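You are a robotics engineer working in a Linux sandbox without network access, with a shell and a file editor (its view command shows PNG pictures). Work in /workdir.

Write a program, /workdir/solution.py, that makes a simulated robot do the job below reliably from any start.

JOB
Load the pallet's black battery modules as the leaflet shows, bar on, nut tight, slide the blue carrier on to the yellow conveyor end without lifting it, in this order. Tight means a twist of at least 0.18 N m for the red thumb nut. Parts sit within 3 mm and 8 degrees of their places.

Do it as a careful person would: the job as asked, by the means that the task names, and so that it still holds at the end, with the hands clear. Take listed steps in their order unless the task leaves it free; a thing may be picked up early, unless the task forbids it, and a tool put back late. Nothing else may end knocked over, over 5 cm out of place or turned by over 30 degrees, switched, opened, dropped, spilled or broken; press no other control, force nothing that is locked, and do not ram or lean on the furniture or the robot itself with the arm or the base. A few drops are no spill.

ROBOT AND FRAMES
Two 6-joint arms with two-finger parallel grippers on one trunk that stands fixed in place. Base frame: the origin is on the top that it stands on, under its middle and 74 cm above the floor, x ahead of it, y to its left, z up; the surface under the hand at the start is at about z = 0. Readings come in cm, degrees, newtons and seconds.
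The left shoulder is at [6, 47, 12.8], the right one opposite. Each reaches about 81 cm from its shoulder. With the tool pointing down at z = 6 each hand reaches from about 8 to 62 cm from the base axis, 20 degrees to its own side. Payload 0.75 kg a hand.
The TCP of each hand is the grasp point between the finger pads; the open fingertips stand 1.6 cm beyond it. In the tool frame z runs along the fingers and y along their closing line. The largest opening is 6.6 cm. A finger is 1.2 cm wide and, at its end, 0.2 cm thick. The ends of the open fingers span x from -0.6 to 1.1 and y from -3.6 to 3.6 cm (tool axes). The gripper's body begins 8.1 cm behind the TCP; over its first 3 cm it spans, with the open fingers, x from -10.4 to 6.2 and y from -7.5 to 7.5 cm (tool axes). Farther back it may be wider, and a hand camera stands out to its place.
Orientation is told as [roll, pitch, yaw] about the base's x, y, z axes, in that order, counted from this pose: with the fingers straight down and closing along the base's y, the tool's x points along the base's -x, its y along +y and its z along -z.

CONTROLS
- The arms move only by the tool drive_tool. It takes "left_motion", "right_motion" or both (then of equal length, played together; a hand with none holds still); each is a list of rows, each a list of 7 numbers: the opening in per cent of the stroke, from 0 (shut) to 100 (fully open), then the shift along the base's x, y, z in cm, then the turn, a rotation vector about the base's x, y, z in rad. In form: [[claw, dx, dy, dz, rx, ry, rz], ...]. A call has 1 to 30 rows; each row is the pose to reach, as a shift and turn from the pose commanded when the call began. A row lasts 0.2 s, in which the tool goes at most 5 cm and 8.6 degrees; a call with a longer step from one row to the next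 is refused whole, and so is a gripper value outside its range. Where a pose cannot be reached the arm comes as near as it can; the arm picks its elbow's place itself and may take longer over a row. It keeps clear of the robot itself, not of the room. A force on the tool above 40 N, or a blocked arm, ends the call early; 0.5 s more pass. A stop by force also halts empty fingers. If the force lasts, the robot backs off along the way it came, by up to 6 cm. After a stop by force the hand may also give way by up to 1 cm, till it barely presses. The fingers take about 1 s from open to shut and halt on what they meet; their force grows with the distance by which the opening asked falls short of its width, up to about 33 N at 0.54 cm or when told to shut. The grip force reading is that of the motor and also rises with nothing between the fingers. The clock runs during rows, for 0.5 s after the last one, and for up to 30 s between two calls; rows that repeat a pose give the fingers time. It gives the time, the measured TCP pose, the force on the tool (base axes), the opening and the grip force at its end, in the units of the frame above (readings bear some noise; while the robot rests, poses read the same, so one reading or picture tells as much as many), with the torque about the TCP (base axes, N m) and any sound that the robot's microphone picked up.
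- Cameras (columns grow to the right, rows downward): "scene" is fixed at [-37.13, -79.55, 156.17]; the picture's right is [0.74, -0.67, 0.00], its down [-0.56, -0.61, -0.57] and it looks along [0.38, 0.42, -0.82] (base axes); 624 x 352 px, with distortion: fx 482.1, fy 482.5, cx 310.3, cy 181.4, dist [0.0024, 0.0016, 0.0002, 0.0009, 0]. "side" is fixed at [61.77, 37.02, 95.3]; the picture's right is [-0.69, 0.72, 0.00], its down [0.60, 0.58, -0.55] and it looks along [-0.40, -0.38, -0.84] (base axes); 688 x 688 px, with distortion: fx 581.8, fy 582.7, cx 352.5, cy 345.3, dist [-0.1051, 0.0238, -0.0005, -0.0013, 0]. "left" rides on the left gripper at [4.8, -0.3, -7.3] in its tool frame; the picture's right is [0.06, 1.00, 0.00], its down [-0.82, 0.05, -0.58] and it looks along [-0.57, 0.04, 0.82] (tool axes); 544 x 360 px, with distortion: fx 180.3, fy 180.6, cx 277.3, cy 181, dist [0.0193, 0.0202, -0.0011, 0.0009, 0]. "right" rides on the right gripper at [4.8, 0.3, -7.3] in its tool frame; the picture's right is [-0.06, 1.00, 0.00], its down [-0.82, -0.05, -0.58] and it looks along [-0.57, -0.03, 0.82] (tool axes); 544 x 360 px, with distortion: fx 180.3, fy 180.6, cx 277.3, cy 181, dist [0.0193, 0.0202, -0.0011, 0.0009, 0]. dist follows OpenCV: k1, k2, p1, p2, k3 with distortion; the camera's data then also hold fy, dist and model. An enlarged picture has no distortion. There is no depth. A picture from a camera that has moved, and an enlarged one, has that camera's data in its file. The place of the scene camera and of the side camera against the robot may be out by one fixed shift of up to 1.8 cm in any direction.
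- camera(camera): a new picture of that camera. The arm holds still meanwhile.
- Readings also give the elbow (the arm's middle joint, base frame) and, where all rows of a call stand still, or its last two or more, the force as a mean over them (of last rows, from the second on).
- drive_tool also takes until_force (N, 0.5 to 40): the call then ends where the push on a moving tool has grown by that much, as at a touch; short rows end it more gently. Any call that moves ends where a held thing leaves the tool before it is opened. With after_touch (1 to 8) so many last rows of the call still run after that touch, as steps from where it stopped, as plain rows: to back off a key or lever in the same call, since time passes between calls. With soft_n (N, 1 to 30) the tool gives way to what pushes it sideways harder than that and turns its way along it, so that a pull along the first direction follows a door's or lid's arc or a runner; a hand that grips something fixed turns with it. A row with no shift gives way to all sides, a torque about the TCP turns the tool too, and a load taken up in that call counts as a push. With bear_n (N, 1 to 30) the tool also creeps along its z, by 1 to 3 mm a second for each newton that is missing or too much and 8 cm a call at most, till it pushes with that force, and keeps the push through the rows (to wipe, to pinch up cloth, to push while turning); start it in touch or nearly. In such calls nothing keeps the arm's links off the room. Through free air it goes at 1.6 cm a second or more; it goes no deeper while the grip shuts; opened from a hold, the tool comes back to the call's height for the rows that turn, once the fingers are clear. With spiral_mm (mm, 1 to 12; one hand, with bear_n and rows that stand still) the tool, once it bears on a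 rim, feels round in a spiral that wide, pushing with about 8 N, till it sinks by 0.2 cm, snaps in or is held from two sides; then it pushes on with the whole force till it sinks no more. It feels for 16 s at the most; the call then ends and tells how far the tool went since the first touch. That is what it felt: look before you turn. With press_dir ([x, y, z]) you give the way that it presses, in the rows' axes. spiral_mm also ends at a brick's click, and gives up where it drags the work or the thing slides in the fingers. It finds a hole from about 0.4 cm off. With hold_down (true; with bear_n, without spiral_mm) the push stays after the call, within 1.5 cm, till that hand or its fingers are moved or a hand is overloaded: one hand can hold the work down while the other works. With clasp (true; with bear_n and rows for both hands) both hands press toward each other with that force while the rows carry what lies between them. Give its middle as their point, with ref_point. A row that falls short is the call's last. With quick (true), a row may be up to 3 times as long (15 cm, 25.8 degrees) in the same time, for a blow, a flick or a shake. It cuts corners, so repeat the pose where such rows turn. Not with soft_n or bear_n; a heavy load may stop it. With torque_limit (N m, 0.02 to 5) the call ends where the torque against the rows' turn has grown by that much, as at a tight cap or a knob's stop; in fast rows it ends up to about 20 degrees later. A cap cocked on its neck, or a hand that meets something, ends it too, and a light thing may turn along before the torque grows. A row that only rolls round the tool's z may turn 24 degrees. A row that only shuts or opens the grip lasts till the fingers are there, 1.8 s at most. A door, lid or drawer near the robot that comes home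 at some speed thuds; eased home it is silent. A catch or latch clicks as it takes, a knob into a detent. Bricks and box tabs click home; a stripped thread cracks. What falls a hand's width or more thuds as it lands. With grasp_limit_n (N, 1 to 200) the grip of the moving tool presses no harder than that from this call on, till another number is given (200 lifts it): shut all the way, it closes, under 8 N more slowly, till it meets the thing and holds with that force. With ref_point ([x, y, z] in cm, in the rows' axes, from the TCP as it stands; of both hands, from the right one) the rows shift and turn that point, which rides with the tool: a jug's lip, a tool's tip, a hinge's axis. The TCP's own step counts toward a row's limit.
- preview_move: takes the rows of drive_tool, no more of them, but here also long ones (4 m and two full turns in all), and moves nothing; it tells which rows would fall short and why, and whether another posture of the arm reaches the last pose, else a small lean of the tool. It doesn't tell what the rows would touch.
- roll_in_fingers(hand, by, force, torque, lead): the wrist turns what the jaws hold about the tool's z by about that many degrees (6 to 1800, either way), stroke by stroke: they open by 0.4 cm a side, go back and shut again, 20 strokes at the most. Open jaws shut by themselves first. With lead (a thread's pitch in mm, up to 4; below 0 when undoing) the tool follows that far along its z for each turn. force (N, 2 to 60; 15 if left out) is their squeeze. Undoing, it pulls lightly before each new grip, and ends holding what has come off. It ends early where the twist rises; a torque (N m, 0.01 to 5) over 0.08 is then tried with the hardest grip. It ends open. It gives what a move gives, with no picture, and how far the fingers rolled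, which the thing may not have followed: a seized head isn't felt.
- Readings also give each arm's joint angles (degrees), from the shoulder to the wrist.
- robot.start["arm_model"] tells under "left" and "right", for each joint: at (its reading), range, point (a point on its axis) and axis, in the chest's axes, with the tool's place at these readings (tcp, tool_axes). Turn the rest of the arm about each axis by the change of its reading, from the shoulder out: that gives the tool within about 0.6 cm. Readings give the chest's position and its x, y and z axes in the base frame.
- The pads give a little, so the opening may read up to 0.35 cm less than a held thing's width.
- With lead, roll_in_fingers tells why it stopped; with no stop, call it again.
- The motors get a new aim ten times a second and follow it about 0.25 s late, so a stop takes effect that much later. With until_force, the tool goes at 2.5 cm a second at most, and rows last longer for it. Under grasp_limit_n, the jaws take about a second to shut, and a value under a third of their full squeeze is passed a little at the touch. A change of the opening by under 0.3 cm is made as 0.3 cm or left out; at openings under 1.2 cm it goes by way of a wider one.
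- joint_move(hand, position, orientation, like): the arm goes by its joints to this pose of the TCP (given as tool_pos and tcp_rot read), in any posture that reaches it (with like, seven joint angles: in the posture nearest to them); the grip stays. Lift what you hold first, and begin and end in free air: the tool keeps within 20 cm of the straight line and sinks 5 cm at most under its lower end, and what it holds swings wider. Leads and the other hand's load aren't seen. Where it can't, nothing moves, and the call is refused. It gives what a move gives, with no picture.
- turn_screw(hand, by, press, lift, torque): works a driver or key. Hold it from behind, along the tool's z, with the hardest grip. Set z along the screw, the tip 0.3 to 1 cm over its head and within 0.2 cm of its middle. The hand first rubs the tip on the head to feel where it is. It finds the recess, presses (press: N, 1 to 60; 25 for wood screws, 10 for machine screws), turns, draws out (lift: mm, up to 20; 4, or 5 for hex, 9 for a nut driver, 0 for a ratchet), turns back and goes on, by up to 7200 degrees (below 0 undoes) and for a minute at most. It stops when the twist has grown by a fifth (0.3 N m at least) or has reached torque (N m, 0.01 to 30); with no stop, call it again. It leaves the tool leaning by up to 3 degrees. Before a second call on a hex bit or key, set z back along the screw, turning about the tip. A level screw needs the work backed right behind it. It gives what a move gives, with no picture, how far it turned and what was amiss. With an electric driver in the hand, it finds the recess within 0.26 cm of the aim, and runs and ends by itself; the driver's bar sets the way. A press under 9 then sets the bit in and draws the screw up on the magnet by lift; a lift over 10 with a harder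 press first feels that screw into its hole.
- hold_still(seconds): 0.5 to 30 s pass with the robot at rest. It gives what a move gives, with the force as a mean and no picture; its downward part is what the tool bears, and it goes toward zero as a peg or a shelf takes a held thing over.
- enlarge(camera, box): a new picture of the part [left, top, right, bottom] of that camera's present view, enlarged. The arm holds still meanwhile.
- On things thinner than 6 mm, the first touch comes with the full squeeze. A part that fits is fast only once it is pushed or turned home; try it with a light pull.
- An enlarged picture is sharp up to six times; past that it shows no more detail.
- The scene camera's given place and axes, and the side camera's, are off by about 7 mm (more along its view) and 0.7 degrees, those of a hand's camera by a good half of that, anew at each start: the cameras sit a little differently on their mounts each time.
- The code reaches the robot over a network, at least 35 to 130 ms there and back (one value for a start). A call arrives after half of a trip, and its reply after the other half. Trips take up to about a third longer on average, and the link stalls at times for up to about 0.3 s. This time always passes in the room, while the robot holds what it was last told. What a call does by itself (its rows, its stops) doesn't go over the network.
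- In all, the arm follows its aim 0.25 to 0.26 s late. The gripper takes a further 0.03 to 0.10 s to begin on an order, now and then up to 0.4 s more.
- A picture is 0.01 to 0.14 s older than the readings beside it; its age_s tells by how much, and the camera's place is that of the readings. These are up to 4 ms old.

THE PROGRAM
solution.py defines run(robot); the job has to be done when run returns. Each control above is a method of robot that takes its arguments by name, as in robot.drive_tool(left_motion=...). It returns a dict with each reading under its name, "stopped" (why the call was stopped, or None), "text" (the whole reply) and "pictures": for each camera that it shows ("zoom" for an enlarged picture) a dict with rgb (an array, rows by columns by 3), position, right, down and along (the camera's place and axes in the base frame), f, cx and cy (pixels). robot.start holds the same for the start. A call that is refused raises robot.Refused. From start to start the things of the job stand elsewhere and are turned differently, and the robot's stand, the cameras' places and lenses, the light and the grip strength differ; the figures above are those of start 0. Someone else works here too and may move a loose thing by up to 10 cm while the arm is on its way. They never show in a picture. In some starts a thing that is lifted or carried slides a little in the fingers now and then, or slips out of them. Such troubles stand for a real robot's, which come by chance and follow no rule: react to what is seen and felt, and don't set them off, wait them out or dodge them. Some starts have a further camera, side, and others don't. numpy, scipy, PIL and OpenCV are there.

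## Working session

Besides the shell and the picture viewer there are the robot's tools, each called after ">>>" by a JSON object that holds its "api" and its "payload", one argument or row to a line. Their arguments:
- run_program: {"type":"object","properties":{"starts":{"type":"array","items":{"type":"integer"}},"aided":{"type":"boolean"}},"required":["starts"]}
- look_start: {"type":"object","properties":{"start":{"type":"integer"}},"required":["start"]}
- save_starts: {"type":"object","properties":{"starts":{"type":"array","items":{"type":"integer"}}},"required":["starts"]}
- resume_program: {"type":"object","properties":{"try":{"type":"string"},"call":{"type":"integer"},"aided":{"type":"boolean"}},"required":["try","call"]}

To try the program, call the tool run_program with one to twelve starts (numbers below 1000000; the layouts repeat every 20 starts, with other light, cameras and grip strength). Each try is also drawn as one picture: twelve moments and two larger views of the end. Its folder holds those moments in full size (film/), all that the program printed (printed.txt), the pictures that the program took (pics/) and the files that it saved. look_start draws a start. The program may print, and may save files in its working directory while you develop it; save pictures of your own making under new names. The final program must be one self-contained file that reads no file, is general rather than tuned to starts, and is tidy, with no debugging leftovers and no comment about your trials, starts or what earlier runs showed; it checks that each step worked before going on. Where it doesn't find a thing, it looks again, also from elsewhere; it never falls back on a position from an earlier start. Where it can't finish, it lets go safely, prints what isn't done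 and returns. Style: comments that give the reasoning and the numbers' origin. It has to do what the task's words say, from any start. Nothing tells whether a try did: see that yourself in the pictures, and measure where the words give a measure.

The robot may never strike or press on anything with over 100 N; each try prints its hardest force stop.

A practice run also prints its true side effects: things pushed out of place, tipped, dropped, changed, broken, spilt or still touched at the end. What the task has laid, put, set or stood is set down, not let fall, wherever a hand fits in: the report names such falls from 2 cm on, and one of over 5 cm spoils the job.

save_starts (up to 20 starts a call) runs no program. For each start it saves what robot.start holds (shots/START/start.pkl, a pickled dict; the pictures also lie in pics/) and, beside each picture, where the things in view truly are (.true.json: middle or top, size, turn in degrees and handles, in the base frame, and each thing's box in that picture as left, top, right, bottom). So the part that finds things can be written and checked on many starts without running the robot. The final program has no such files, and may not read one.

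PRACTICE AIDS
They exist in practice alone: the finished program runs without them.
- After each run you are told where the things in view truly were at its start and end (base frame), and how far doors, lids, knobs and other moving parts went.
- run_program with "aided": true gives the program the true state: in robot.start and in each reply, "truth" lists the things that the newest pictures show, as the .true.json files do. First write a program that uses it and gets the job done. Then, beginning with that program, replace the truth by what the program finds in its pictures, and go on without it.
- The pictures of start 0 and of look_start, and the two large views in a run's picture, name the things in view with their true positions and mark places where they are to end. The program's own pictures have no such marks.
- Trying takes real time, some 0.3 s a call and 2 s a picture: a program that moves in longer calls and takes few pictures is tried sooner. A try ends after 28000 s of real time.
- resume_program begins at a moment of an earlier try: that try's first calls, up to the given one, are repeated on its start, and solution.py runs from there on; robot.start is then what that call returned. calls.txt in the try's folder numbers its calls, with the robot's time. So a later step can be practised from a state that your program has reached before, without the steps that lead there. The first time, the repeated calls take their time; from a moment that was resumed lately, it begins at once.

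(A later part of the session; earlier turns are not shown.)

>>> {"api": "run_program", "payload": {
  "starts": [106,108,113,114,115,116,117]
}}

```text
start 106: the program ran to its end; ended at 511 s after 351 calls; force stops 0; side effects: none; picture: runs/029_start106/film.png
truly, at the start (base frame, cm): compact battery module middle [37.7, 46.6, 8.3], turned -110.0 degrees; compact battery module middle [37.4, 39.8, 8.3], turned -62.0 degrees; compact battery module middle [36.7, 33.1, 8.3], turned -129.0 degrees; compact battery module middle [36.2, 26.3, 8.3], turned -97.0 degrees; compact battery module middle [28.7, 47.1, 8.3], turned -79.0 degrees; compact battery module middle [28.2, 40.3, 8.3], turned -89.0 degrees; compact battery module middle [28.0, 33.6, 8.3], turned -111.0 degrees; compact battery module middle [27.6, 26.7, 8.3], turned -121.0 degrees; hold-down bar middle [48.6, -13.5, 5.5], turned -99.0 degrees; red thumb nut middle [46.1, -29.8, 5.7], turned -99.0 degrees; blue carrier middle [32.5, 4.8, 10.4], turned -90.0 degrees; shallow cardboard tray middle [32.6, 36.7, 5.0], turned -93.0 degrees; quarter pallet middle [32.6, 36.7, 1.8], turned -93.0 degrees; conveyor roller middle [32.5, -39.6, 3.0], turned to 0.0 degrees (shut 0.0, open 360.0); conveyor roller middle [32.5, -34.5, 3.0], turned to 0.0 degrees (shut 0.0, open 360.0); conveyor roller middle [32.5, -29.5, 3.0], turned to 0.0 degrees (shut 0.0, open 360.0)
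truly, at the end (base frame, cm): compact battery module middle [28.3, -18.7, 9.7], turned -90.0 degrees; compact battery module middle [28.4, -31.9, 9.7], turned -90.0 degrees; compact battery module middle [36.4, -25.3, 9.7], turned -90.0 degrees; compact battery module middle [36.4, -38.4, 9.7], turned -89.0 degrees; compact battery module middle [28.4, -25.2, 9.7], turned -90.0 degrees; compact battery module middle [28.3, -38.4, 9.7], turned -90.0 degrees; compact battery module middle [36.4, -18.8, 9.7], turned -90.0 degrees; compact battery module middle [36.4, -31.9, 9.7], turned -90.0 degrees; hold-down bar middle [32.3, -28.6, 14.5], turned -90.0 degrees; red thumb nut middle [32.4, -28.6, 15.7], turned -123.0 degrees; blue carrier middle [32.4, -28.6, 10.4], turned -90.0 degrees; shallow cardboard tray middle [32.6, 36.7, 5.0], turned -93.0 degrees; conveyor roller middle [32.5, -39.6, 3.0], turned to 96.6 degrees (shut 0.0, open 360.0); conveyor roller middle [32.5, -34.5, 3.0], turned to 328.4 degrees (shut 0.0, open 360.0); quarter pallet middle [32.6, 36.7, 1.8], turned -93.0 degrees; conveyor roller middle [32.5, -29.5, 3.0], turned to 559.3 degrees (shut 0.0, open 360.0)
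truly, parts that move: conveyor roller turns from 0 (shut) to 360 (open) degrees: 0 at the start, 0 to 96.7 on the way, 96.6 at the end; conveyor roller turns from 0 (shut) to 360 (open) degrees: 0 at the start, 0 to 328.5 on the way, 328.4 at the end; conveyor roller turns from 0 (shut) to 360 (open) degrees: 0 at the start, 0 to 559.4 on the way, 559.3 at the end; conveyor roller turns from 0 (shut) to 360 (open) degrees: 0 at the start, 0 to 791.1 on the way, 791 at the end; conveyor roller turns from 0 (shut) to 360 (open) degrees: 0 at the start, 0 to 1023.1 on the way, 1023 at the end; conveyor roller turns from 0 (shut) to 360 (open) degrees: 0 at the start, 0 to 0 on the way, 0 at the end; conveyor roller turns from 0 (shut) to 360 (open) degrees: 0 at the start, 0 to 0 on the way, 0 at the end; conveyor roller turns from 0 (shut) to 360 (open) degrees: -0 at the start, -0 to 38.9 on the way, 38.9 at the end
Calibrated on 10 pictures, with a misfit of 0.8 sigma.
The nut is down on the bar, and tight with 0.28 N m.
The carrier stands on the yellow end, against the stop.

start 108: the program ran to its end; ended at 612 s after 393 calls; force stops 0; side effects: none; picture: runs/029_start108/film.png
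truly, at the start (base frame, cm): compact battery module middle [35.4, 30.2, 8.3], turned -121.0 degrees; compact battery module middle [33.9, 23.6, 8.3], turned -72.0 degrees; compact battery module middle [31.9, 17.2, 8.3], turned -140.0 degrees; compact battery module middle [30.2, 10.5, 8.3], turned -108.0 degrees; compact battery module middle [26.7, 32.4, 8.3], turned -90.0 degrees; compact battery module middle [25.0, 25.9, 8.3], turned -99.0 degrees; compact battery module middle [23.5, 19.3, 8.3], turned -121.0 degrees; compact battery module middle [21.8, 12.6, 8.3], turned -132.0 degrees; hold-down bar middle [48.8, -42.1, 5.5], turned -93.0 degrees; red thumb nut middle [48.0, -58.6, 5.7], turned -93.0 degrees; blue carrier middle [32.5, -15.2, 10.4], turned -90.0 degrees; shallow cardboard tray middle [28.6, 21.5, 5.0], turned -104.0 degrees; conveyor roller middle [32.5, -29.3, 3.0], turned to 0.0 degrees (shut 0.0, open 360.0); quarter pallet middle [28.6, 21.5, 1.8], turned -104.0 degrees; conveyor roller middle [32.5, -34.3, 3.0], turned to 0.0 degrees (shut 0.0, open 360.0); conveyor roller middle [32.5, -39.4, 3.0], turned to 0.0 degrees (shut 0.0, open 360.0)
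truly, at the end (base frame, cm): compact battery module middle [28.7, -45.4, 9.7], turned -90.0 degrees; compact battery module middle [28.7, -58.5, 9.7], turned -90.0 degrees; compact battery module middle [36.6, -45.3, 9.7], turned -90.0 degrees; compact battery module middle [36.7, -58.5, 9.7], turned -90.0 degrees; compact battery module middle [28.7, -38.7, 9.7], turned -91.0 degrees; compact battery module middle [28.7, -51.9, 9.7], turned -90.0 degrees; compact battery module middle [36.7, -38.8, 9.7], turned -90.0 degrees; compact battery module middle [36.6, -51.9, 9.7], turned -90.0 degrees; hold-down bar middle [32.7, -48.6, 14.5], turned -90.0 degrees; red thumb nut middle [32.6, -48.6, 15.7], turned -127.0 degrees; blue carrier middle [32.6, -48.6, 10.4], turned -90.0 degrees; conveyor roller middle [32.5, -39.4, 3.0], turned to 1021.9 degrees (shut 0.0, open 360.0); conveyor roller middle [32.5, -44.4, 3.0], turned to 789.5 degrees (shut 0.0, open 360.0); conveyor roller middle [32.5, -34.3, 3.0], turned to 1203.2 degrees (shut 0.0, open 360.0); conveyor roller middle [32.5, -49.5, 3.0], turned to 558.9 degrees (shut 0.0, open 360.0); conveyor roller middle [32.5, -29.3, 3.0], turned to 1205.1 degrees (shut 0.0, open 360.0)
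truly, parts that move: conveyor roller turns from 0 (shut) to 360 (open) degrees: 0 at the start, 0 to 1205.1 on the way, 1205.1 at the end; conveyor roller turns from 0 (shut) to 360 (open) degrees: 0 at the start, 0 to 1203.2 on the way, 1203.2 at the end; conveyor roller turns from 0 (shut) to 360 (open) degrees: 0 at the start, 0 to 1022 on the way, 1021.9 at the end; conveyor roller turns from 0 (shut) to 360 (open) degrees: 0 at the start, 0 to 789.6 on the way, 789.5 at the end; conveyor roller turns from 0 (shut) to 360 (open) degrees: 0 at the start, 0 to 558.9 on the way, 558.9 at the end; conveyor roller turns from 0 (shut) to 360 (open) degrees: -0 at the start, -0 to 20.3 on the way, 20.3 at the end; conveyor roller turns from 0 (shut) to 360 (open) degrees: 10.7 at the start, -9 to 10.7 on the way, 3.7 at the end; conveyor roller turns from 0 (shut) to 360 (open) degrees: 10.7 at the start, -8.9 to 10.7 on the way, -8.9 at the end
Calibrated on 10 pictures, with a misfit of 0.8 sigma.
The nut is down on the bar, and tight with 0.23 N m.
The carrier stands on the yellow end, against the stop.

start 113: the program ran to its end; ended at 568 s after 381 calls; force stops 0; side effects: none; picture: runs/029_start113/film.png
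truly, at the start (base frame, cm): compact battery module middle [41.4, 42.2, 8.3], turned -85.0 degrees; compact battery module middle [44.0, 35.9, 8.3], turned -37.0 degrees; compact battery module middle [46.2, 29.5, 8.3], turned -104.0 degrees; compact battery module middle [48.6, 23.1, 8.3], turned -72.0 degrees; compact battery module middle [33.1, 38.9, 8.3], turned -54.0 degrees; compact battery module middle [35.4, 32.5, 8.3], turned -64.0 degrees; compact battery module middle [38.0, 26.3, 8.3], turned -86.0 degrees; compact battery module middle [40.6, 19.9, 8.3], turned -96.0 degrees; hold-down bar middle [46.5, -18.3, 5.5], turned -94.0 degrees; red thumb nut middle [45.4, -34.7, 5.7], turned -94.0 degrees; blue carrier middle [32.5, -5.2, 10.4], turned -90.0 degrees; conveyor roller middle [32.5, -19.3, 3.0], turned to 0.0 degrees (shut 0.0, open 360.0); shallow cardboard tray middle [41.0, 31.0, 5.0], turned -69.0 degrees; conveyor roller middle [32.5, -24.3, 3.0], turned to 0.0 degrees (shut 0.0, open 360.0); quarter pallet middle [41.0, 31.0, 1.8], turned -69.0 degrees; conveyor roller middle [32.5, -29.4, 3.0], turned to 0.0 degrees (shut 0.0, open 360.0)
truly, at the end (base frame, cm): compact battery module middle [28.3, -28.7, 9.7], turned -90.0 degrees; compact battery module middle [28.3, -42.0, 9.7], turned -89.0 degrees; compact battery module middle [36.3, -28.6, 9.7], turned -91.0 degrees; compact battery module middle [36.4, -41.8, 9.7], turned -88.0 degrees; compact battery module middle [28.3, -35.3, 9.7], turned -90.0 degrees; compact battery module middle [28.3, -48.4, 9.7], turned -90.0 degrees; compact battery module middle [36.4, -35.3, 9.7], turned -89.0 degrees; compact battery module middle [36.4, -48.6, 9.7], turned -90.0 degrees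; hold-down bar middle [32.4, -38.6, 14.5], turned -91.0 degrees; red thumb nut middle [32.4, -38.6, 15.7], turned -135.0 degrees; blue carrier middle [32.4, -38.6, 10.4], turned -90.0 degrees; conveyor roller middle [32.5, -39.5, 3.0], turned to 561.6 degrees (shut 0.0, open 360.0); conveyor roller middle [32.5, -44.5, 3.0], turned to 329.4 degrees (shut 0.0, open 360.0); conveyor roller middle [32.5, -34.4, 3.0], turned to 793.7 degrees (shut 0.0, open 360.0); conveyor roller middle [32.5, -49.6, 3.0], turned to 98.0 degrees (shut 0.0, open 360.0); conveyor roller middle [32.5, -29.4, 3.0], turned to 1023.3 degrees (shut 0.0, open 360.0)
truly, parts that move: conveyor roller turns from 0 (shut) to 360 (open) degrees: 0 at the start, 0 to 0 on the way, 0 at the end; conveyor roller turns from 0 (shut) to 360 (open) degrees: 0 at the start, 0 to 0 on the way, 0 at the end; conveyor roller turns from 0 (shut) to 360 (open) degrees: 0 at the start, 0 to 1023.3 on the way, 1023.3 at the end; conveyor roller turns from 0 (shut) to 360 (open) degrees: 0 at the start, 0 to 561.6 on the way, 561.6 at the end; conveyor roller turns from 0 (shut) to 360 (open) degrees: 0 at the start, 0 to 329.5 on the way, 329.4 at the end; conveyor roller turns from 0 (shut) to 360 (open) degrees: 0 at the start, 0 to 793.8 on the way, 793.7 at the end; conveyor roller turns from 0 (shut) to 360 (open) degrees: 0 at the start, 0 to 98.1 on the way, 98 at the end; conveyor roller turns from 0 (shut) to 360 (open) degrees: -0 at the start, -8 to 13.7 on the way, -8 at the end
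Calibrated on 10 pictures, with a misfit of 0.8 sigma.
The module: it slipped out of the fingers.
The nut is down on the bar, and tight with 0.27 N m.
The carrier stands on the yellow end, against the stop.

start 114: the program ran to its end; ended at 632 s after 421 calls; force stops 0; side effects: none; picture: runs/029_start114/film.png
truly, at the start (base frame, cm): compact battery module middle [37.2, 28.0, 8.3], turned -130.0 degrees; compact battery module middle [34.6, 21.7, 8.3], turned -82.0 degrees; compact battery module middle [31.7, 15.6, 8.3], turned -149.0 degrees; compact battery module middle [28.9, 9.4, 8.3], turned -117.0 degrees; compact battery module middle [29.0, 31.5, 8.3], turned -99.0 degrees; compact battery module middle [26.2, 25.3, 8.3], turned -109.0 degrees; compact battery module middle [23.7, 19.1, 8.3], turned -131.0 degrees; compact battery module middle [20.9, 12.8, 8.3], turned -141.0 degrees; hold-down bar middle [46.3, -29.9, 5.5], turned -96.0 degrees; red thumb nut middle [44.7, -46.3, 5.7], turned -96.0 degrees; blue carrier middle [27.5, -15.2, 10.4], turned -90.0 degrees; shallow cardboard tray middle [29.1, 20.4, 5.0], turned -113.0 degrees; quarter pallet middle [29.1, 20.4, 1.8], turned -113.0 degrees; conveyor roller middle [27.5, -29.3, 3.0], turned to 0.0 degrees (shut 0.0, open 360.0); conveyor roller middle [27.5, -34.3, 3.0], turned to 0.0 degrees (shut 0.0, open 360.0); conveyor roller middle [27.5, -39.4, 3.0], turned to 0.0 degrees (shut 0.0, open 360.0)
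truly, at the end (base frame, cm): compact battery module middle [23.3, -45.3, 9.7], turned -90.0 degrees; compact battery module middle [23.4, -58.5, 9.7], turned -90.0 degrees; compact battery module middle [31.4, -45.3, 9.7], turned -90.0 degrees; compact battery module middle [31.4, -58.5, 9.7], turned -90.0 degrees; compact battery module middle [23.3, -38.6, 9.7], turned -90.0 degrees; compact battery module middle [23.4, -51.8, 9.7], turned -90.0 degrees; compact battery module middle [31.4, -38.6, 9.7], turned -90.0 degrees; compact battery module middle [31.3, -51.9, 9.7], turned -90.0 degrees; hold-down bar middle [27.4, -48.6, 14.5], turned -90.0 degrees; red thumb nut middle [27.4, -48.6, 15.7], turned -132.0 degrees; blue carrier middle [27.4, -48.6, 10.4], turned -90.0 degrees; conveyor roller middle [27.5, -39.4, 3.0], turned to 1023.9 degrees (shut 0.0, open 360.0); conveyor roller middle [27.5, -44.4, 3.0], turned to 792.7 degrees (shut 0.0, open 360.0); conveyor roller middle [27.5, -34.3, 3.0], turned to 1204.5 degrees (shut 0.0, open 360.0); conveyor roller middle [27.5, -49.5, 3.0], turned to 562.0 degrees (shut 0.0, open 360.0); conveyor roller middle [27.5, -29.3, 3.0], turned to 1204.9 degrees (shut 0.0, open 360.0)
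truly, parts that move: conveyor roller turns from 0 (shut) to 360 (open) degrees: 0 at the start, 0 to 1204.9 on the way, 1204.9 at the end; conveyor roller turns from 0 (shut) to 360 (open) degrees: 0 at the start, 0 to 1204.5 on the way, 1204.5 at the end; conveyor roller turns from 0 (shut) to 360 (open) degrees: 0 at the start, 0 to 1023.9 on the way, 1023.9 at the end; conveyor roller turns from 0 (shut) to 360 (open) degrees: 0 at the start, 0 to 792.8 on the way, 792.7 at the end; conveyor roller turns from 0 (shut) to 360 (open) degrees: 0 at the start, 0 to 562 on the way, 562 at the end; conveyor roller turns from 0 (shut) to 360 (open) degrees: -0 at the start, -8.2 to 1.2 on the way, -6.4 at the end; conveyor roller turns from 0 (shut) to 360 (open) degrees: -0 at the start, -8.7 to 0.6 on the way, -8.7 at the end; conveyor roller turns from 0 (shut) to 360 (open) degrees: -0 at the start, -0.9 to 0.5 on the way, 0.5 at the end
Calibrated on 10 pictures, with a misfit of 1.0 sigma.
The module: it slipped out of the fingers.
The nut is down on the bar, and tight with 0.29 N m.
The carrier stands on the yellow end, against the stop.

start 115: the program ran to its end; ended at 632 s after 415 calls; force stops 0; side effects: none; picture: runs/029_start115/film.png
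truly, at the start (base frame, cm): compact battery module middle [20.7, 31.6, 8.3], turned -92.0 degrees; compact battery module middle [22.5, 25.0, 8.3], turned -44.0 degrees; compact battery module middle [23.9, 18.4, 8.3], turned -111.0 degrees; compact battery module middle [25.5, 11.8, 8.3], turned -79.0 degrees; compact battery module middle [12.0, 29.3, 8.3], turned -61.0 degrees; compact battery module middle [13.6, 22.7, 8.3], turned -71.0 degrees; compact battery module middle [15.5, 16.2, 8.3], turned -93.0 degrees; compact battery module middle [17.2, 9.6, 8.3], turned -103.0 degrees; hold-down bar middle [43.0, -29.4, 5.5], turned -89.0 degrees; red thumb nut middle [43.3, -45.9, 5.7], turned -89.0 degrees; blue carrier middle [27.5, -15.2, 10.4], turned -90.0 degrees; shallow cardboard tray middle [18.9, 20.6, 5.0], turned -75.0 degrees; quarter pallet middle [18.9, 20.6, 1.8], turned -75.0 degrees; conveyor roller middle [27.5, -29.3, 3.0], turned to 0.0 degrees (shut 0.0, open 360.0); conveyor roller middle [27.5, -34.3, 3.0], turned to 0.0 degrees (shut 0.0, open 360.0); loading leaflet middle [62.0, -14.0, 13.3], turned -101.0 degrees
truly, at the end (base frame, cm): compact battery module middle [23.4, -38.7, 9.7], turned -90.0 degrees; compact battery module middle [23.4, -51.9, 9.7], turned -91.0 degrees; compact battery module middle [31.4, -45.3, 9.7], turned -90.0 degrees; compact battery module middle [31.4, -58.6, 9.7], turned -91.0 degrees; compact battery module middle [23.4, -45.2, 9.7], turned -90.0 degrees; compact battery module middle [23.4, -58.5, 9.7], turned -90.0 degrees; compact battery module middle [31.4, -38.6, 9.7], turned -91.0 degrees; compact battery module middle [31.4, -51.9, 9.7], turned -90.0 degrees; hold-down bar middle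 [27.4, -48.6, 14.5], turned -90.0 degrees; red thumb nut middle [27.4, -48.6, 15.7], turned -131.0 degrees; blue carrier middle [27.4, -48.6, 10.4], turned -90.0 degrees; conveyor roller middle [27.5, -39.4, 3.0], turned to 1022.8 degrees (shut 0.0, open 360.0); conveyor roller middle [27.5, -44.4, 3.0], turned to 793.7 degrees (shut 0.0, open 360.0); conveyor roller middle [27.5, -34.3, 3.0], turned to 1204.5 degrees (shut 0.0, open 360.0); conveyor roller middle [27.5, -49.5, 3.0], turned to 560.4 degrees (shut 0.0, open 360.0); conveyor roller middle [27.5, -29.3, 3.0], turned to 1205.5 degrees (shut 0.0, open 360.0)
truly, parts that move: conveyor roller turns from 0 (shut) to 360 (open) degrees: 0 at the start, 0 to 1205.5 on the way, 1205.5 at the end; conveyor roller turns from 0 (shut) to 360 (open) degrees: 0 at the start, 0 to 1204.5 on the way, 1204.5 at the end; conveyor roller turns from 0 (shut) to 360 (open) degrees: 0 at the start, 0 to 1022.8 on the way, 1022.8 at the end; conveyor roller turns from 0 (shut) to 360 (open) degrees: 0 at the start, 0 to 793.8 on the way, 793.7 at the end; conveyor roller turns from 0 (shut) to 360 (open) degrees: 0 at the start, 0 to 560.5 on the way, 560.4 at the end; conveyor roller turns from 0 (shut) to 360 (open) degrees: -0 at the start, -9.9 to 11.7 on the way, 11.7 at the end; conveyor roller turns from 0 (shut) to 360 (open) degrees: -0 at the start, -6.4 to 15.3 on the way, 15.3 at the end; conveyor roller turns from 0 (shut) to 360 (open) degrees: -0 at the start, -4.4 to 17.3 on the way, 17.3 at the end
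Calibrated on 10 pictures, with a misfit of 0.7 sigma.
The module: it is no longer where it was.
The nut is down on the bar, and tight with 0.26 N m.
The carrier stands on the yellow end, against the stop.

start 116: the program ran to its end; ended at 630 s after 383 calls; force stops 0; side effects: none; picture: runs/029_start116/film.png
truly, at the start (base frame, cm): compact battery module middle [29.9, 29.7, 8.3], turned -119.0 degrees; compact battery module middle [28.5, 23.0, 8.3], turned -71.0 degrees; compact battery module middle [26.8, 16.5, 8.3], turned -138.0 degrees; compact battery module middle [25.2, 9.8, 8.3], turned -106.0 degrees; compact battery module middle [21.1, 31.6, 8.3], turned -88.0 degrees; compact battery module middle [19.6, 25.0, 8.3], turned -98.0 degrees; compact battery module middle [18.3, 18.4, 8.3], turned -120.0 degrees; compact battery module middle [16.8, 11.7, 8.3], turned -130.0 degrees; hold-down bar middle [48.9, -40.3, 5.5], turned -89.0 degrees; red thumb nut middle [49.2, -56.8, 5.7], turned -89.0 degrees; blue carrier middle [32.5, -15.2, 10.4], turned -90.0 degrees; shallow cardboard tray middle [23.3, 20.7, 5.0], turned -103.0 degrees; conveyor roller middle [32.5, -29.3, 3.0], turned to 0.0 degrees (shut 0.0, open 360.0); quarter pallet middle [23.3, 20.7, 1.8], turned -103.0 degrees; conveyor roller middle [32.5, -34.3, 3.0], turned to 0.0 degrees (shut 0.0, open 360.0); conveyor roller middle [32.5, -39.4, 3.0], turned to 0.0 degrees (shut 0.0, open 360.0)
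truly, at the end (base frame, cm): compact battery module middle [28.7, -45.3, 9.7], turned -89.0 degrees; compact battery module middle [36.7, -38.7, 9.7], turned -89.0 degrees; compact battery module middle [36.6, -45.3, 9.7], turned -91.0 degrees; compact battery module middle [36.7, -58.5, 9.7], turned -90.0 degrees; compact battery module middle [28.7, -38.7, 9.7], turned -90.0 degrees; compact battery module middle [28.7, -51.9, 9.7], turned -90.0 degrees; compact battery module middle [28.7, -58.6, 9.7], turned -90.0 degrees; compact battery module middle [36.6, -51.8, 9.7], turned -90.0 degrees; hold-down bar middle [32.7, -48.6, 14.5], turned -90.0 degrees; red thumb nut middle [32.6, -48.6, 15.7], turned -125.0 degrees; blue carrier middle [32.6, -48.6, 10.4], turned -90.0 degrees; conveyor roller middle [32.5, -39.4, 3.0], turned to 1022.8 degrees (shut 0.0, open 360.0); conveyor roller middle [32.5, -44.4, 3.0], turned to 791.7 degrees (shut 0.0, open 360.0); conveyor roller middle [32.5, -34.3, 3.0], turned to 1202.5 degrees (shut 0.0, open 360.0); conveyor roller middle [32.5, -49.5, 3.0], turned to 561.1 degrees (shut 0.0, open 360.0); conveyor roller middle [32.5, -29.3, 3.0], turned to 1205.1 degrees (shut 0.0, open 360.0)
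truly, parts that move: conveyor roller turns from 0 (shut) to 360 (open) degrees: 0 at the start, 0 to 1205.1 on the way, 1205.1 at the end; conveyor roller turns from 0 (shut) to 360 (open) degrees: 0 at the start, 0 to 1202.5 on the way, 1202.5 at the end; conveyor roller turns from 0 (shut) to 360 (open) degrees: 0 at the start, 0 to 1022.8 on the way, 1022.8 at the end; conveyor roller turns from 0 (shut) to 360 (open) degrees: 0 at the start, 0 to 791.7 on the way, 791.7 at the end; conveyor roller turns from 0 (shut) to 360 (open) degrees: 0 at the start, 0 to 561.1 on the way, 561.1 at the end; conveyor roller turns from 0 (shut) to 360 (open) degrees: -0 at the start, -2.7 to 5.4 on the way, -2.7 at the end; conveyor roller turns from 0 (shut) to 360 (open) degrees: -0 at the start, -9.2 to -0 on the way, -9.1 at the end; conveyor roller turns from 0 (shut) to 360 (open) degrees: -0 at the start, -0 to 7.1 on the way, 7.1 at the end
Calibrated on 10 pictures, with a misfit of 0.5 sigma.
The nut is down on the bar, and tight with 0.30 N m.
The carrier stands on the yellow end, against the stop.

start 117: the program ran to its end; ended at 446 s after 273 calls; force stops 0; side effects: none; picture: runs/029_start117/film.png
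truly, at the start (base frame, cm): compact battery module middle [26.1, 28.7, 8.3], turned -117.0 degrees; compact battery module middle [25.0, 22.0, 8.3], turned -68.0 degrees; compact battery module middle [23.6, 15.5, 8.3], turned -136.0 degrees; compact battery module middle [22.4, 8.7, 8.3], turned -103.0 degrees; compact battery module middle [17.3, 30.2, 8.3], turned -86.0 degrees; compact battery module middle [16.0, 23.6, 8.3], turned -95.0 degrees; compact battery module middle [15.0, 16.9, 8.3], turned -117.0 degrees; compact battery module middle [13.9, 10.1, 8.3], turned -127.0 degrees; hold-down bar middle [47.4, -29.3, 5.5], turned -86.0 degrees; red thumb nut middle [48.5, -45.8, 5.7], turned -86.0 degrees; blue carrier middle [32.5, -15.2, 10.4], turned -90.0 degrees; shallow cardboard tray middle [20.0, 19.5, 5.0], turned -100.0 degrees; conveyor roller middle [32.5, -29.3, 3.0], turned to 0.0 degrees (shut 0.0, open 360.0); quarter pallet middle [20.0, 19.5, 1.8], turned -100.0 degrees; conveyor roller middle [32.5, -34.3, 3.0], turned to 0.0 degrees (shut 0.0, open 360.0); conveyor roller middle [32.5, -39.4, 3.0], turned to 0.0 degrees (shut 0.0, open 360.0)
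truly, at the end (base frame, cm): compact battery module middle [28.6, -18.3, 9.7], turned -90.0 degrees; compact battery module middle [36.5, -11.7, 9.7], turned -90.0 degrees; compact battery module middle [36.5, -18.3, 9.7], turned -90.0 degrees; compact battery module middle [36.5, -24.8, 9.7], turned -90.0 degrees; compact battery module middle [28.4, -11.7, 9.7], turned -90.0 degrees; compact battery module middle [28.4, -24.9, 9.7], turned -90.0 degrees; compact battery module middle [36.4, -5.1, 9.7], turned -90.0 degrees; compact battery module middle [14.7, -3.4, 4.3], turned 89.0 degrees; hold-down bar middle [47.4, -29.3, 5.5], turned -86.0 degrees; red thumb nut middle [48.5, -45.8, 5.7], turned -86.0 degrees; blue carrier middle [32.5, -15.0, 10.4], turned -90.0 degrees; conveyor roller middle [32.5, -39.4, 3.0], turned to 0.0 degrees (shut 0.0, open 360.0); conveyor roller middle [32.5, -44.4, 3.0], turned to 0.0 degrees (shut 0.0, open 360.0); conveyor roller middle [32.5, -34.3, 3.0], turned to 0.0 degrees (shut 0.0, open 360.0); conveyor roller middle [32.5, -49.5, 3.0], turned to 0.0 degrees (shut 0.0, open 360.0); conveyor roller middle [32.5, -29.3, 3.0], turned to 0.0 degrees (shut 0.0, open 360.0)
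truly, parts that move: conveyor roller turns from 0 (shut) to 360 (open) degrees: 0 at the start, 0 to 0 on the way, 0 at the end; conveyor roller turns from 0 (shut) to 360 (open) degrees: 0 at the start, 0 to 0 on the way, 0 at the end; conveyor roller turns from 0 (shut) to 360 (open) degrees: 0 at the start, 0 to 0 on the way, 0 at the end; conveyor roller turns from 0 (shut) to 360 (open) degrees: 0 at the start, 0 to 0 on the way, 0 at the end; conveyor roller turns from 0 (shut) to 360 (open) degrees: 0 at the start, 0 to 0 on the way, 0 at the end; conveyor roller turns from 0 (shut) to 360 (open) degrees: -0 at the start, -9 to 3.6 on the way, -9 at the end; conveyor roller turns from 0 (shut) to 360 (open) degrees: -0 at the start, -9.2 to 3.5 on the way, -9.2 at the end; conveyor roller turns from 0 (shut) to 360 (open) degrees: -0 at the start, -3 to 9.7 on the way, -3 at the end
Calibrated on 10 pictures, with a misfit of 1.1 sigma.
The module: it is no longer where it was.
Stopped: a module stands where no hand can take it. Not done: loading the modules, putting the bar on, tightening the nut, sliding the carrier.
```

```bash
cd /workdir; ls runs | tail -20; cat runs/029_start117/log.txt | cut -c1-220 | head -150
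```

```text
024_start103
024_start104
024_start105
025_start104
026_start104
027_start104
028_start106
028_start107
028_start108
028_start109
028_start110
028_start111
028_start112
029_start106
029_start108
029_start113
029_start114
029_start115
029_start116
029_start117
[  1] move l t=1 to [32.32 14.54 28.66] h-0.1 t0.8 err [ 0.02 -0.02 -0.01] 0.1deg F[ 0.2 -2.   2.1] w6.59
[  2] renew_command l unsure False slack [ 0.02  0.71 -0.12  0.04  0.08  0.03]
[  3] move l t=4 to [24.98 41.   27.  ] h-0.0 t0.0 err [-0.23 -0.07  0.03] 0.4deg F[ 2.3 -1.7  1.6] w6.59
[  4] move r t=5 to [ 30.76 -17.55  28.56] h0.0 t0.6 err [-0.02  0.01  0.  ] 0.1deg F[-0.7  0.1 -0.4] w6.59
[  5] renew_command r unsure False slack [ 0.02  0.61  0.26 -0.09 -0.1   0.1 ]
[  6] move r t=8 to [ 24.98 -41.    27.  ] h-0.0 t0.0 err [-0.15 -0.01  0.07] 0.1deg F[2.7 0.9 2.4] w6.59
[  7] move l t=11 to [19.5 18.  32. ] h-65.0 t15.0 err [-0.05 -0.09 -0.42] 0.7deg F[-1.7  3.1 -1.8] w6.59
[  9] move l t=15 to [24.98 41.   27.  ] h-0.0 t0.0 err [ 0.03  0.02 -0.22] 0.6deg F[0.4 0.2 0.8] w6.59
[ 10] move r t=17 to [ 26.5  -21.43  29.  ] h51.3 t12.0 err [-0.03  0.04 -0.21] 0.4deg F[-2.2 -3.6 -2.7] w6.59
[ 11] sight_carrier 532/0.85 416/0.75 392/0.66 293/0.55 [ 32.06 -15.87   6.26] h-1.0 t2.0
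[ 12] move r t=20 to [ 27.37 -13.26  22.  ] h89.0 t10.8 err [-0.02 -0.06 -0.27] 0.4deg F[-2.9 -4.1 -0.6] w6.59
[ 13] sight_carrier 387/0.91 98/0.25 116/0.28 123/0.27 [ 33.16 -15.66   7.16] h-0.9 t0.4
[ 14] sight_fingers 0.90 [-0.22  0.    0.42 -0.    0.   -0.01]
[ 15] move r t=24 to [ 20.07 -30.65  23.  ] h49.2 t28.0 err [-0.18 -0.09  0.1 ] 0.4deg F[1.  2.8 1.5] w6.59
[ 16] sight_carrier 515/0.83 138/0.22 108/0.18 124/0.20 [ 33.2  -15.56   7.01] h-0.7 t0.2
[ 17] move r t=26 to [ 35.83 -21.7   23.  ] h24.1 t19.9 err [-0.02  0.02 -0.28] 0.8deg F[-2.7 -1.8 -2. ] w6.59
[ 18] sight_carrier 450/0.93 101/0.22 80/0.17 97/0.18 [ 33.29 -15.47   7.08] h-0.3 t0.3
[ 19] move r t=29 to [ 33.32 -15.55  22.  ] h59.0 t0.0 err [ 0.08  0.   -0.34] 0.6deg F[-3.3 -3.8 -2. ] w6.59
[ 20] sight_carrier 521/0.96 106/0.22 118/0.23 125/0.23 [ 33.29 -15.54   7.07] h-0.3 t0.1
[ 21] move r t=32 to [ 24.98 -41.    27.  ] h-0.0 t0.0 err [-0.13  0.07  0.  ] 0.2deg F[2.8 1.7 1.7] w6.59
[ 22] move l t=35 to [26.71 -0.41 29.  ] h-66.4 t12.0 err [-0.07 -0.04 -0.32] 0.6deg F[-1.5  4.3 -2.2] w6.59
[ 23] sight_carrier 448/0.70 364/0.60 178/0.28 211/0.34 [ 31.11 -16.26   7.06] h-1.4 t1.8
[ 24] sight_fingers 0.92 [-0.3  -0.12 -0.01  0.    0.    0.01]
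[ 25] move l t=39 to [23.08 -5.49 22.  ] h-106.7 t10.8 err [ 0.01 -0.09 -0.28] 0.3deg F[-2.5  8.1 -2.7] w6.59
[ 26] sight_carrier 406/0.78 124/0.23 99/0.19 136/0.26 [ 32.58 -14.82   6.97] h1.0 t0.3
[ 27] move l t=42 to [24.69  3.49 23.  ] h-66.7 t28.0 err [-0.08  0.06 -0.17] 0.5deg F[ 2.2 -5.5  1.8] w6.59
[ 28] sight_carrier 423/0.66 102/0.16 110/0.17 84/0.13 [ 32.91 -14.82   7.23] h1.8 t0.3
[ 29] move l t=45 to [33.93 -4.36 23.  ] h-41.8 t19.9 err [ 0.07  0.03 -0.23] 0.3deg F[-2.1  2.4 -1. ] w6.59
[ 30] sight_carrier 459/0.79 118/0.20 107/0.18 137/0.23 [ 32.34 -14.92   7.11] h1.1 t0.4
[ 31] move l t=48 to [26.72 -1.1  22.  ] h-76.7 t0.0 err [-0.01  0.09 -0.85] 1.5deg F[-2.   4.6 -2.6] w6.59
[ 32] sight_carrier 423/0.71 112/0.18 112/0.19 99/0.16 [ 32.79 -14.89   7.  ] h0.9 t0.5
[ 32] PRINT Calibrated on 10 pictures, with a misfit of 1.1 sigma.
[ 32] get_ready [ 32.67 -14.85   7.05] h0.8 t0.0
   [ 0.54 -0.07 -0.29 -2.78  0.76  1.26] [0.32 0.23 0.02] [ 0.34  0.   -0.26]
   [ 1.15  0.03  0.02 -0.79 -2.08 -1.24] [ 0.21  0.03 -0.42] [0.22 0.09 0.39]
[ 33] move l t=52 to [32.19 28.65 32.  ] h-35.0 t15.0 err [-0.22 -0.01 -0.01] 0.3deg F[ 3.1 -3.5  3.2] w6.59
[ 35] move l t=54 to [37.98 47.   32.  ] h-0.0 t15.0 err [-0.    0.07 -0.3 ] 0.6deg F[-2.6 -0.1 -2.9] w6.59
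[ 37] move l t=57 to [16.92 16.93 32.  ] h-70.0 t15.0 err [-0.   -0.13 -0.28] 0.7deg F[-0.4  2.8 -2.8] w6.59
[ 39] move l t=61 to [22.28 13.62 30.11] h2.0 t0.0 err [ 0.   -0.13 -0.34] 0.5deg F[-2.7  3.8 -3.9] w6.59
[ 40] note module 24/0.33 37/0.51 31/0.43 25/0.35 24/0.33 28/0.39 29/0.40 24/0.33
        [15.8  23.76 12.66] h-4.0 t0.0
        [14.89 17.13 12.49] h-26.0 t0.0
        [23.49 15.73 12.71] h-45.0 t0.0
        [22.41  8.97 12.51] h-12.0 t0.0
        [24.88 22.4  12.56] h22.0 t0.0
        [25.87 29.14 12.63] h-26.0 t0.0
[ 41] move l t=63 to [17.29 13.44 30.11] h2.0 t0.0 err [0.08 0.11 0.04] 0.4deg F[ 1.1 -4.4  3.3] w6.59
[ 42] note module 30/0.42 22/0.31 28/0.39 49/0.68 46/0.64 30/0.42 26/0.36 25/0.35
        [14.86 17.13 12.61] h-26.0 t0.0
        [13.8  10.32 12.43] h144.0 t0.0
        [15.76 23.88 12.55] h-4.0 t0.0
        [22.39  9.01 12.45] h-13.0 t0.0
        [23.52 15.84 12.49] h-45.0 t0.0
[ 43] move l t=65 to [27.28 13.8  30.11] h2.0 t0.0 err [-0.04 -0.1  -0.29] 0.5deg F[-3.9  4.  -4.4] w6.59
[ 44] note module 25/0.35 25/0.35 34/0.47 23/0.32 25/0.35 26/0.36 23/0.32 32/0.53
        [25.83 29.04 12.76] h-26.0 t0.0
        [22.39  8.92 12.6 ] h-12.0 t0.0
        [24.86 22.38 12.59] h22.0 t0.0
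        [23.54 15.75 12.5 ] h-45.0 t0.0
[ 45] move l t=69 to [22.59  8.7  16.3 ] h-48.0 t0.0 err [-0.08  0.08 -0.35] 0.8deg F[-0.1 -0.8  1.6] w5.5
[ 46] note module 33/0.46 21/0.29 31/0.43 25/0.35 20/0.43 15/0.33 24/0.33 27/0.38
        [23.49 15.77 12.7 ] h-45.0 t0.0
        [22.36  9.02 12.68] h-12.0 t0.0
[ 47] move l t=71 to [22.56  8.8  11.68] h-48.0 t0.0 err [ 0.13 -0.    0.01] 0.5deg F[ 0.2 -0.7  2.8] w5.5
[ 48] grip l 3.7 -> 4.45 f33.7
[ 49] move l t=76 to [15.37 -3.15 16.46] h-35.6 t0.3 err [ 0.1   0.08 -0.19] 0.3deg F[-0.8  6.5 -3. ] w4.45
[ 50] see_held module 66/1.00 66/1.00 22/0.31 54/0.82 66/1.00 [15.18 -2.87 17.39] h-0.2 t0.3 inhand [ 0.32  0.08 -1.04] d[-0.07  0.17 -0.05] [-0.1  0.4 -0. ] 
[ 51] move l t=77 to [15.21 -3.26  9.06] h-35.6 t0.4 err [-0.04  0.14 -0.26] 0.5deg F[-0.6  0.4 -0.3] w4.45
[ 52] move l t=78 to [15.21 -3.26  7.21] h-35.6 t0.4 err [-0.01 -0.18  0.23] 0.2deg F[-0.4 -1.   7.9] w4.45
[ 53] move l t=80 to [15.2  -3.43  7.43] h-35.6 t0.5 err [ 0.01  0.   -0.  ] 0.0deg F[-0.5 -0.2  8.3] w4.45
[ 54] grip l 5.5 -> 5.46 f0.0
[ 55] move l t=84 to [15.2  -3.44 11.43] h-35.6 t0.5 err [-0.09  0.03 -0.59] 0.7deg F[-0.1  0.3 -2.7] w5.46
[ 56] move l t=88 to [24.98 41.   27.  ] h-0.0 t0.0 err [-0.12 -0.01  0.07] 0.6deg F[ 0.2 -0.3 -2.9] w5.46
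[ 57] move r t=92 to [15.22 -2.97 12.18] h42.0 t0.0 err [-0.03 -0.19 -0.37] 0.6deg F[0.5 1.3 0. ] w5.5
[ 58] note module 72/1.00 72/1.00 12/0.67 10/0.56 29/0.40 27/0.38 25/0.35 11/0.34
        [17.41 -9.85  8.64] h-2.0 t0.0
[ 58] PRINT The module: it is no longer where it was.
[ 59] grip r 5.5 -> 5.5 f0.1
[ 60] move r t=97 to [15.31 -3.38 29.54] h-0.0 t0.0 err [-0.03  0.03 -0.38] 0.2deg F[-1.5 -7.4 -5.7] w6.59
[ 61] note module 72/1.00 72/1.00 55/0.76 42/0.58 51/0.71 45/0.62 34/0.47 28/0.39
        [17.49 -9.82  8.43] h-2.0 t0.0
        [13.69 10.35 12.64] h144.0 t0.0
[ 62] move r t=99 to [ 4.31 -3.38 29.54] h-0.0 t0.0 err [ 0.04  0.12 -0.25] 0.4deg F[-0.1 -0.3 -1.6] w6.59
[ 63] note module 64/0.89 70/0.97 42/0.58 41/0.57 42/0.58 37/0.54 30/0.75 30/0.75
        [17.41 -9.83  8.54] h-3.0 t0.0
[ 64] move r t=102 to [24.35 -3.38 30.1 ] h-0.0 t6.0 err [ 0.06  0.05 -0.27] 0.7deg F[-3.5 -6.6 -5.4] w6.59
[ 65] note module 54/0.75 36/0.50 50/0.69 37/0.51 43/0.60 33/0.46 50/0.69 39/0.54
        [17.44 -9.84  8.45] h-2.0 t0.0
[ 66] move r t=104 to [ 15.31 -18.38  29.54] h-0.0 t0.0 err [-0.   -0.   -0.11] 0.2deg F[1.9 4.3 2.9] w6.59
[ 67] note module 72/1.00 72/1.00 42/0.58 33/0.46 55/0.76 46/0.64 51/0.71 43/0.60
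        [17.54 -9.76  8.47] h-2.0 t0.0
[ 68] move r t=108 to [ 24.98 -41.    27.  ] h-0.0 t0.0 err [-0.16  0.08 -0.08] 0.3deg F[1.2 1.2 3.3] w6.59
[ 69] move l t=110 to [15.52 11.82 30.11] h-0.0 t0.0 err [-0.01 -0.08 -0.38] 0.5deg F[-1.1  3.7 -4.2] w6.59
[ 70] note module 48/0.67 38/0.53 26/0.53 20/0.42 39/0.70 31/0.55 30/0.42 26/0.36
        [15.72 23.85 12.64] h-4.0 t0.0
        [13.81 10.36 12.37] h144.0 t0.0
        [14.84 17.16 12.55] h-26.0 t0.0
        [23.57 15.89 12.41] h-45.0 t0.0
[ 71] move l t=113 to [24.98 41.   27.  ] h-0.0 t0.0 err [-0.24 -0.05  0.06] 0.1deg F[ 2.9 -0.8  2.9] w6.59
[ 72] move r t=116 to [13.31 -3.38 29.54] h-0.0 t0.0 err [ 0.13  0.05 -0.4 ] 0.6deg F[-0.6 -6.6 -4.9] w6.59
[ 73] note fallen module 26/0.50 25/0.48 16/0.35 24/0.37 24/0.44 18/0.33 15/0.29 22/0.29
[ 74] move r t=119 to [ 2.31 -3.38 29.54] h-0.0 t0.0 err [ 0.04 -0.07 -0.03] 0.2deg F[ 0.1 -5.3 -3. ] w6.59
[ 75] note fallen module 29/0.38 25/0.66 25/0.68 19/0.54 18/0.51 31/0.67 21/0.46 32/0.68
[ 76] move r t=122 to [24.31 -3.38 29.54] h-0.0 t0.0 err [ 0.07  0.16 -0.34] 0.5deg F[-2.8 -7.1 -5.2] w6.59
[ 77] note fallen module 36/0.47 32/0.42 43/0.57 41/0.54 34/0.47 33/0.46 27/0.36 30/0.39
[ 78] move r t=124 to [ 13.31 -18.38  29.54] h-0.0 t0.0 err [-0.07 -0.2  -0.02] 0.2deg F[1.6 4.3 4. ] w6.59
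[ 79] note fallen module 26/0.34 24/0.80 24/0.80 24/0.92 24/0.92 24/0.86 24/0.86 36/0.55
[ 80] move r t=128 to [ 24.98 -41.    27.  ] h-0.0 t0.0 err [-0.01  0.02 -0.32] 0.6deg F[-0.8 -0.4  1.6] w6.59
[ 81] move l t=130 to [13.52 11.82 30.11] h-0.0 t0.0 err [ 0.02 -0.21 -0.34] 0.5deg F[-0.9  3.7 -3.1] w6.59
[ 82] note fallen module 32/0.42 26/0.34 28/0.37 27/0.50 25/0.46 19/0.45 14/0.33 36/0.47
[ 83] move l t=134 to [24.98 41.   27.  ] h-0.0 t0.0 err [-0.19 -0.1  -0.02] 0.2deg F[ 2.5 -1.1  2.3] w6.59
[ 84] move r t=137 to [17.77 -9.57 12.17] h40.0 t0.0 err [-0.05 -0.11 -0.34] 0.5deg F[-1.1  1.1  2.3] w5.5
[ 85] note module 72/1.00 72/1.00 28/0.68 19/0.47 13/1.00 13/1.00 28/0.97 28/0.97
        [17.4  -9.83  8.68] h-2.0 t0.0
[ 86] move r t=139 to [17.63 -9.64  7.68] h40.0 t0.0 err [0.06 0.01 0.01] 0.3deg F[-0.1  0.3  1.6] w5.5
[ 87] grip r 3.7 -> 4.5 f26.4
[ 88] move r t=144 to [ 37.08 -24.48  16.46] h42.7 t0.3 err [-0.07  0.09 -0.26] 0.4deg F[-4.2 -3.3 -3.1] w4.5
[ 89] see_held module 67/1.00 67/1.00 29/0.40 27/0.38 61/0.91 67/1.00 [ 36.8  -24.6   17.32] h0.9 t0.3 inhand [ 0.22 -0.04 -1.11] d[-0.13 -0.07 -0.12] [ 0.2 -0.1 -0. ] 
[ 90] move r t=145 to [ 36.94 -24.52  16.04] h42.7 t0.3 err [0.16 0.01 0.03] 0.3deg F[1.7 1.5 0.7] w4.5
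[ 91] see_held module 64/1.00 64/1.00 18/0.25 64/1.00 64/1.00 [ 36.9  -24.74  17.21] h1.6 t0.4 inhand [ 0.23 -0.04 -1.11] d[ 0.01 -0.   -0.  ] [ 0.   0.1 -1. ] 
[ 91] see_carrier 292/0.95 292/0.95 41/0.14 [ 32.68 -14.83   7.06] h0.8 t0.1
[ 92] move r t=146 to [ 36.97 -24.5   15.14] h41.7 t0.4 err [ 0.15 -0.08 -0.25] 0.2deg F[ 0.9 -0.3  0.2] w4.5
[ 93] move r t=148 to [ 36.97 -24.5   15.14] h41.7 t0.4 err [ 0.07 -0.02 -0.21] 0.4deg F[ 0.1 -0.4 -4.8] w4.5
[ 94] move r t=149 to [ 36.97 -24.5   12.62] h41.7 t0.4 err [0.02 0.2  0.31] 0.5deg F[ 0.5  1.1 14.3] w4.5
[ 95] see_held module 67/1.00 67/1.00 23/0.32 67/1.00 67/1.00 [ 36.78 -24.5   14.06] h1.0 t0.2 inhand [ 0.22 -0.04 -1.11] d[-0.02  0.   -0.  ] [-0.1  0.2 -0. ] 
[ 96] move r t=150 to [ 36.92 -24.33  12.95] h41.9 t0.2 err [ 0.09  0.04 -0.02] 0.2deg F[ 1.3 -0.4 11.8] w4.5
[ 97] grip r 5.5 -> 5.5 f0.1
[ 98] move r t=153 to [ 36.96 -24.33  16.78] h42.0 t0.1 err [-0.08  0.06 -0.38] 0.6deg F[-0.6 -0.2 -2.6] w5.5
[ 99] move r t=156 to [ 24.98 -41.    27.  ] h-0.0 t0.0 err [-0.11 -0.09 -0.07] 0.2deg F[ 3.4 -0.1  2.5] w5.5
[100] move l t=159 to [23.7  15.63 16.11] h-63.0 t0.0 err [ 0.    0.1  -0.45] 0.6deg F[ 0.7 -0.8  2.2] w5.5
[101] note module 23/0.32 27/0.38 34/0.47 31/0.43 24/0.33 38/0.53 31/0.43 24/0.33
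        [23.57 15.72 12.76] h-44.0 t0.0
        [24.87 22.32 12.8 ] h23.0 t0.0
[102] move l t=162 to [23.71 15.46 11.76] h-62.0 t0.0 err [ 0.14 -0.01 -0.  ] 0.6deg F[ 1.1 -0.4  2.3] w5.5
[103] grip l 3.7 -> 4.48 f33.0
[104] move l t=166 to [15.39 -3.01 16.45] h-17.6 t0.4 err [-0.   -0.03 -0.17] 0.4deg F[-0.6  6.5 -3.8] w4.48
[105] see_held module 64/0.97 64/0.97 30/0.43 28/0.40 64/0.97 64/0.97 [15.07 -2.9  17.37] h-1.1 t0.8 inhand [ 0.34  0.07 -1.04] d[-0.05  0.19 -0.04] [-0.3  0.2  1. ] 
[106] move l t=168 to [15.3  -3.17  9.06] h-16.6 t0.6 err [-0.04  0.01 -0.24] 0.3deg F[ 0.6 -1.9  0.5] w4.48
[107] move l t=170 to [15.3  -3.17  7.21] h-16.6 t0.6 err [0.04 0.02 0.19] 0.1deg F[ 0.6 -1.6  9.9] w4.48
[108] move l t=171 to [15.33 -3.15  7.4 ] h-16.6 t0.6 err [0. 0. 0.] 0.0deg F[-0.3 -1.9 12.7] w4.48
[109] grip l 5.5 -> 5.47 f0.1
[110] move l t=175 to [15.31 -3.16 11.41] h-16.6 t0.6 err [-0.06  0.07 -0.58] 0.7deg F[ 0.7  1.1 -3. ] w5.47
[111] move l t=179 to [24.98 41.   27.  ] h-0.0 t0.0 err [-0.22 -0.    0.08] 0.3deg F[ 0.3 -0.3 -2.4] w5.47
[112] move r t=183 to [15.04 -2.68 12.14] h89.9 t0.0 err [ 0.04 -0.03 -0.29] 0.6deg F[0.1 1.5 2.2] w5.5
[113] note module 72/1.00 71/0.99 20/0.43 16/0.36 12/0.67 10/0.56 19/0.70 17/0.63
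        [14.74 -3.35  8.69] h-1.0 t0.0
[114] move r t=186 to [14.74 -3.05  7.69] h89.0 t0.0 err [ 0.11 -0.08 -0.01] 0.3deg F[-0.2  1.5  2.1] w5.5
[115] grip r 3.7 -> 4.51 f26.4
[116] move r t=191 to [ 36.83 -17.85  25.88] h90.8 t0.3 err [-0.01  0.09 -0.16] 0.4deg F[-5.5 -3.4 -5.3] w4.51
[117] see_held module 70/1.00 69/0.99 13/0.25 70/1.00 70/1.00 [ 36.76 -18.01  26.81] h1.6 t0.3 inhand [ 0.16 -0.04 -1.07] d[-0.07 -0.15 -0.06] [ 0.1  0.1 -1. ] 
```

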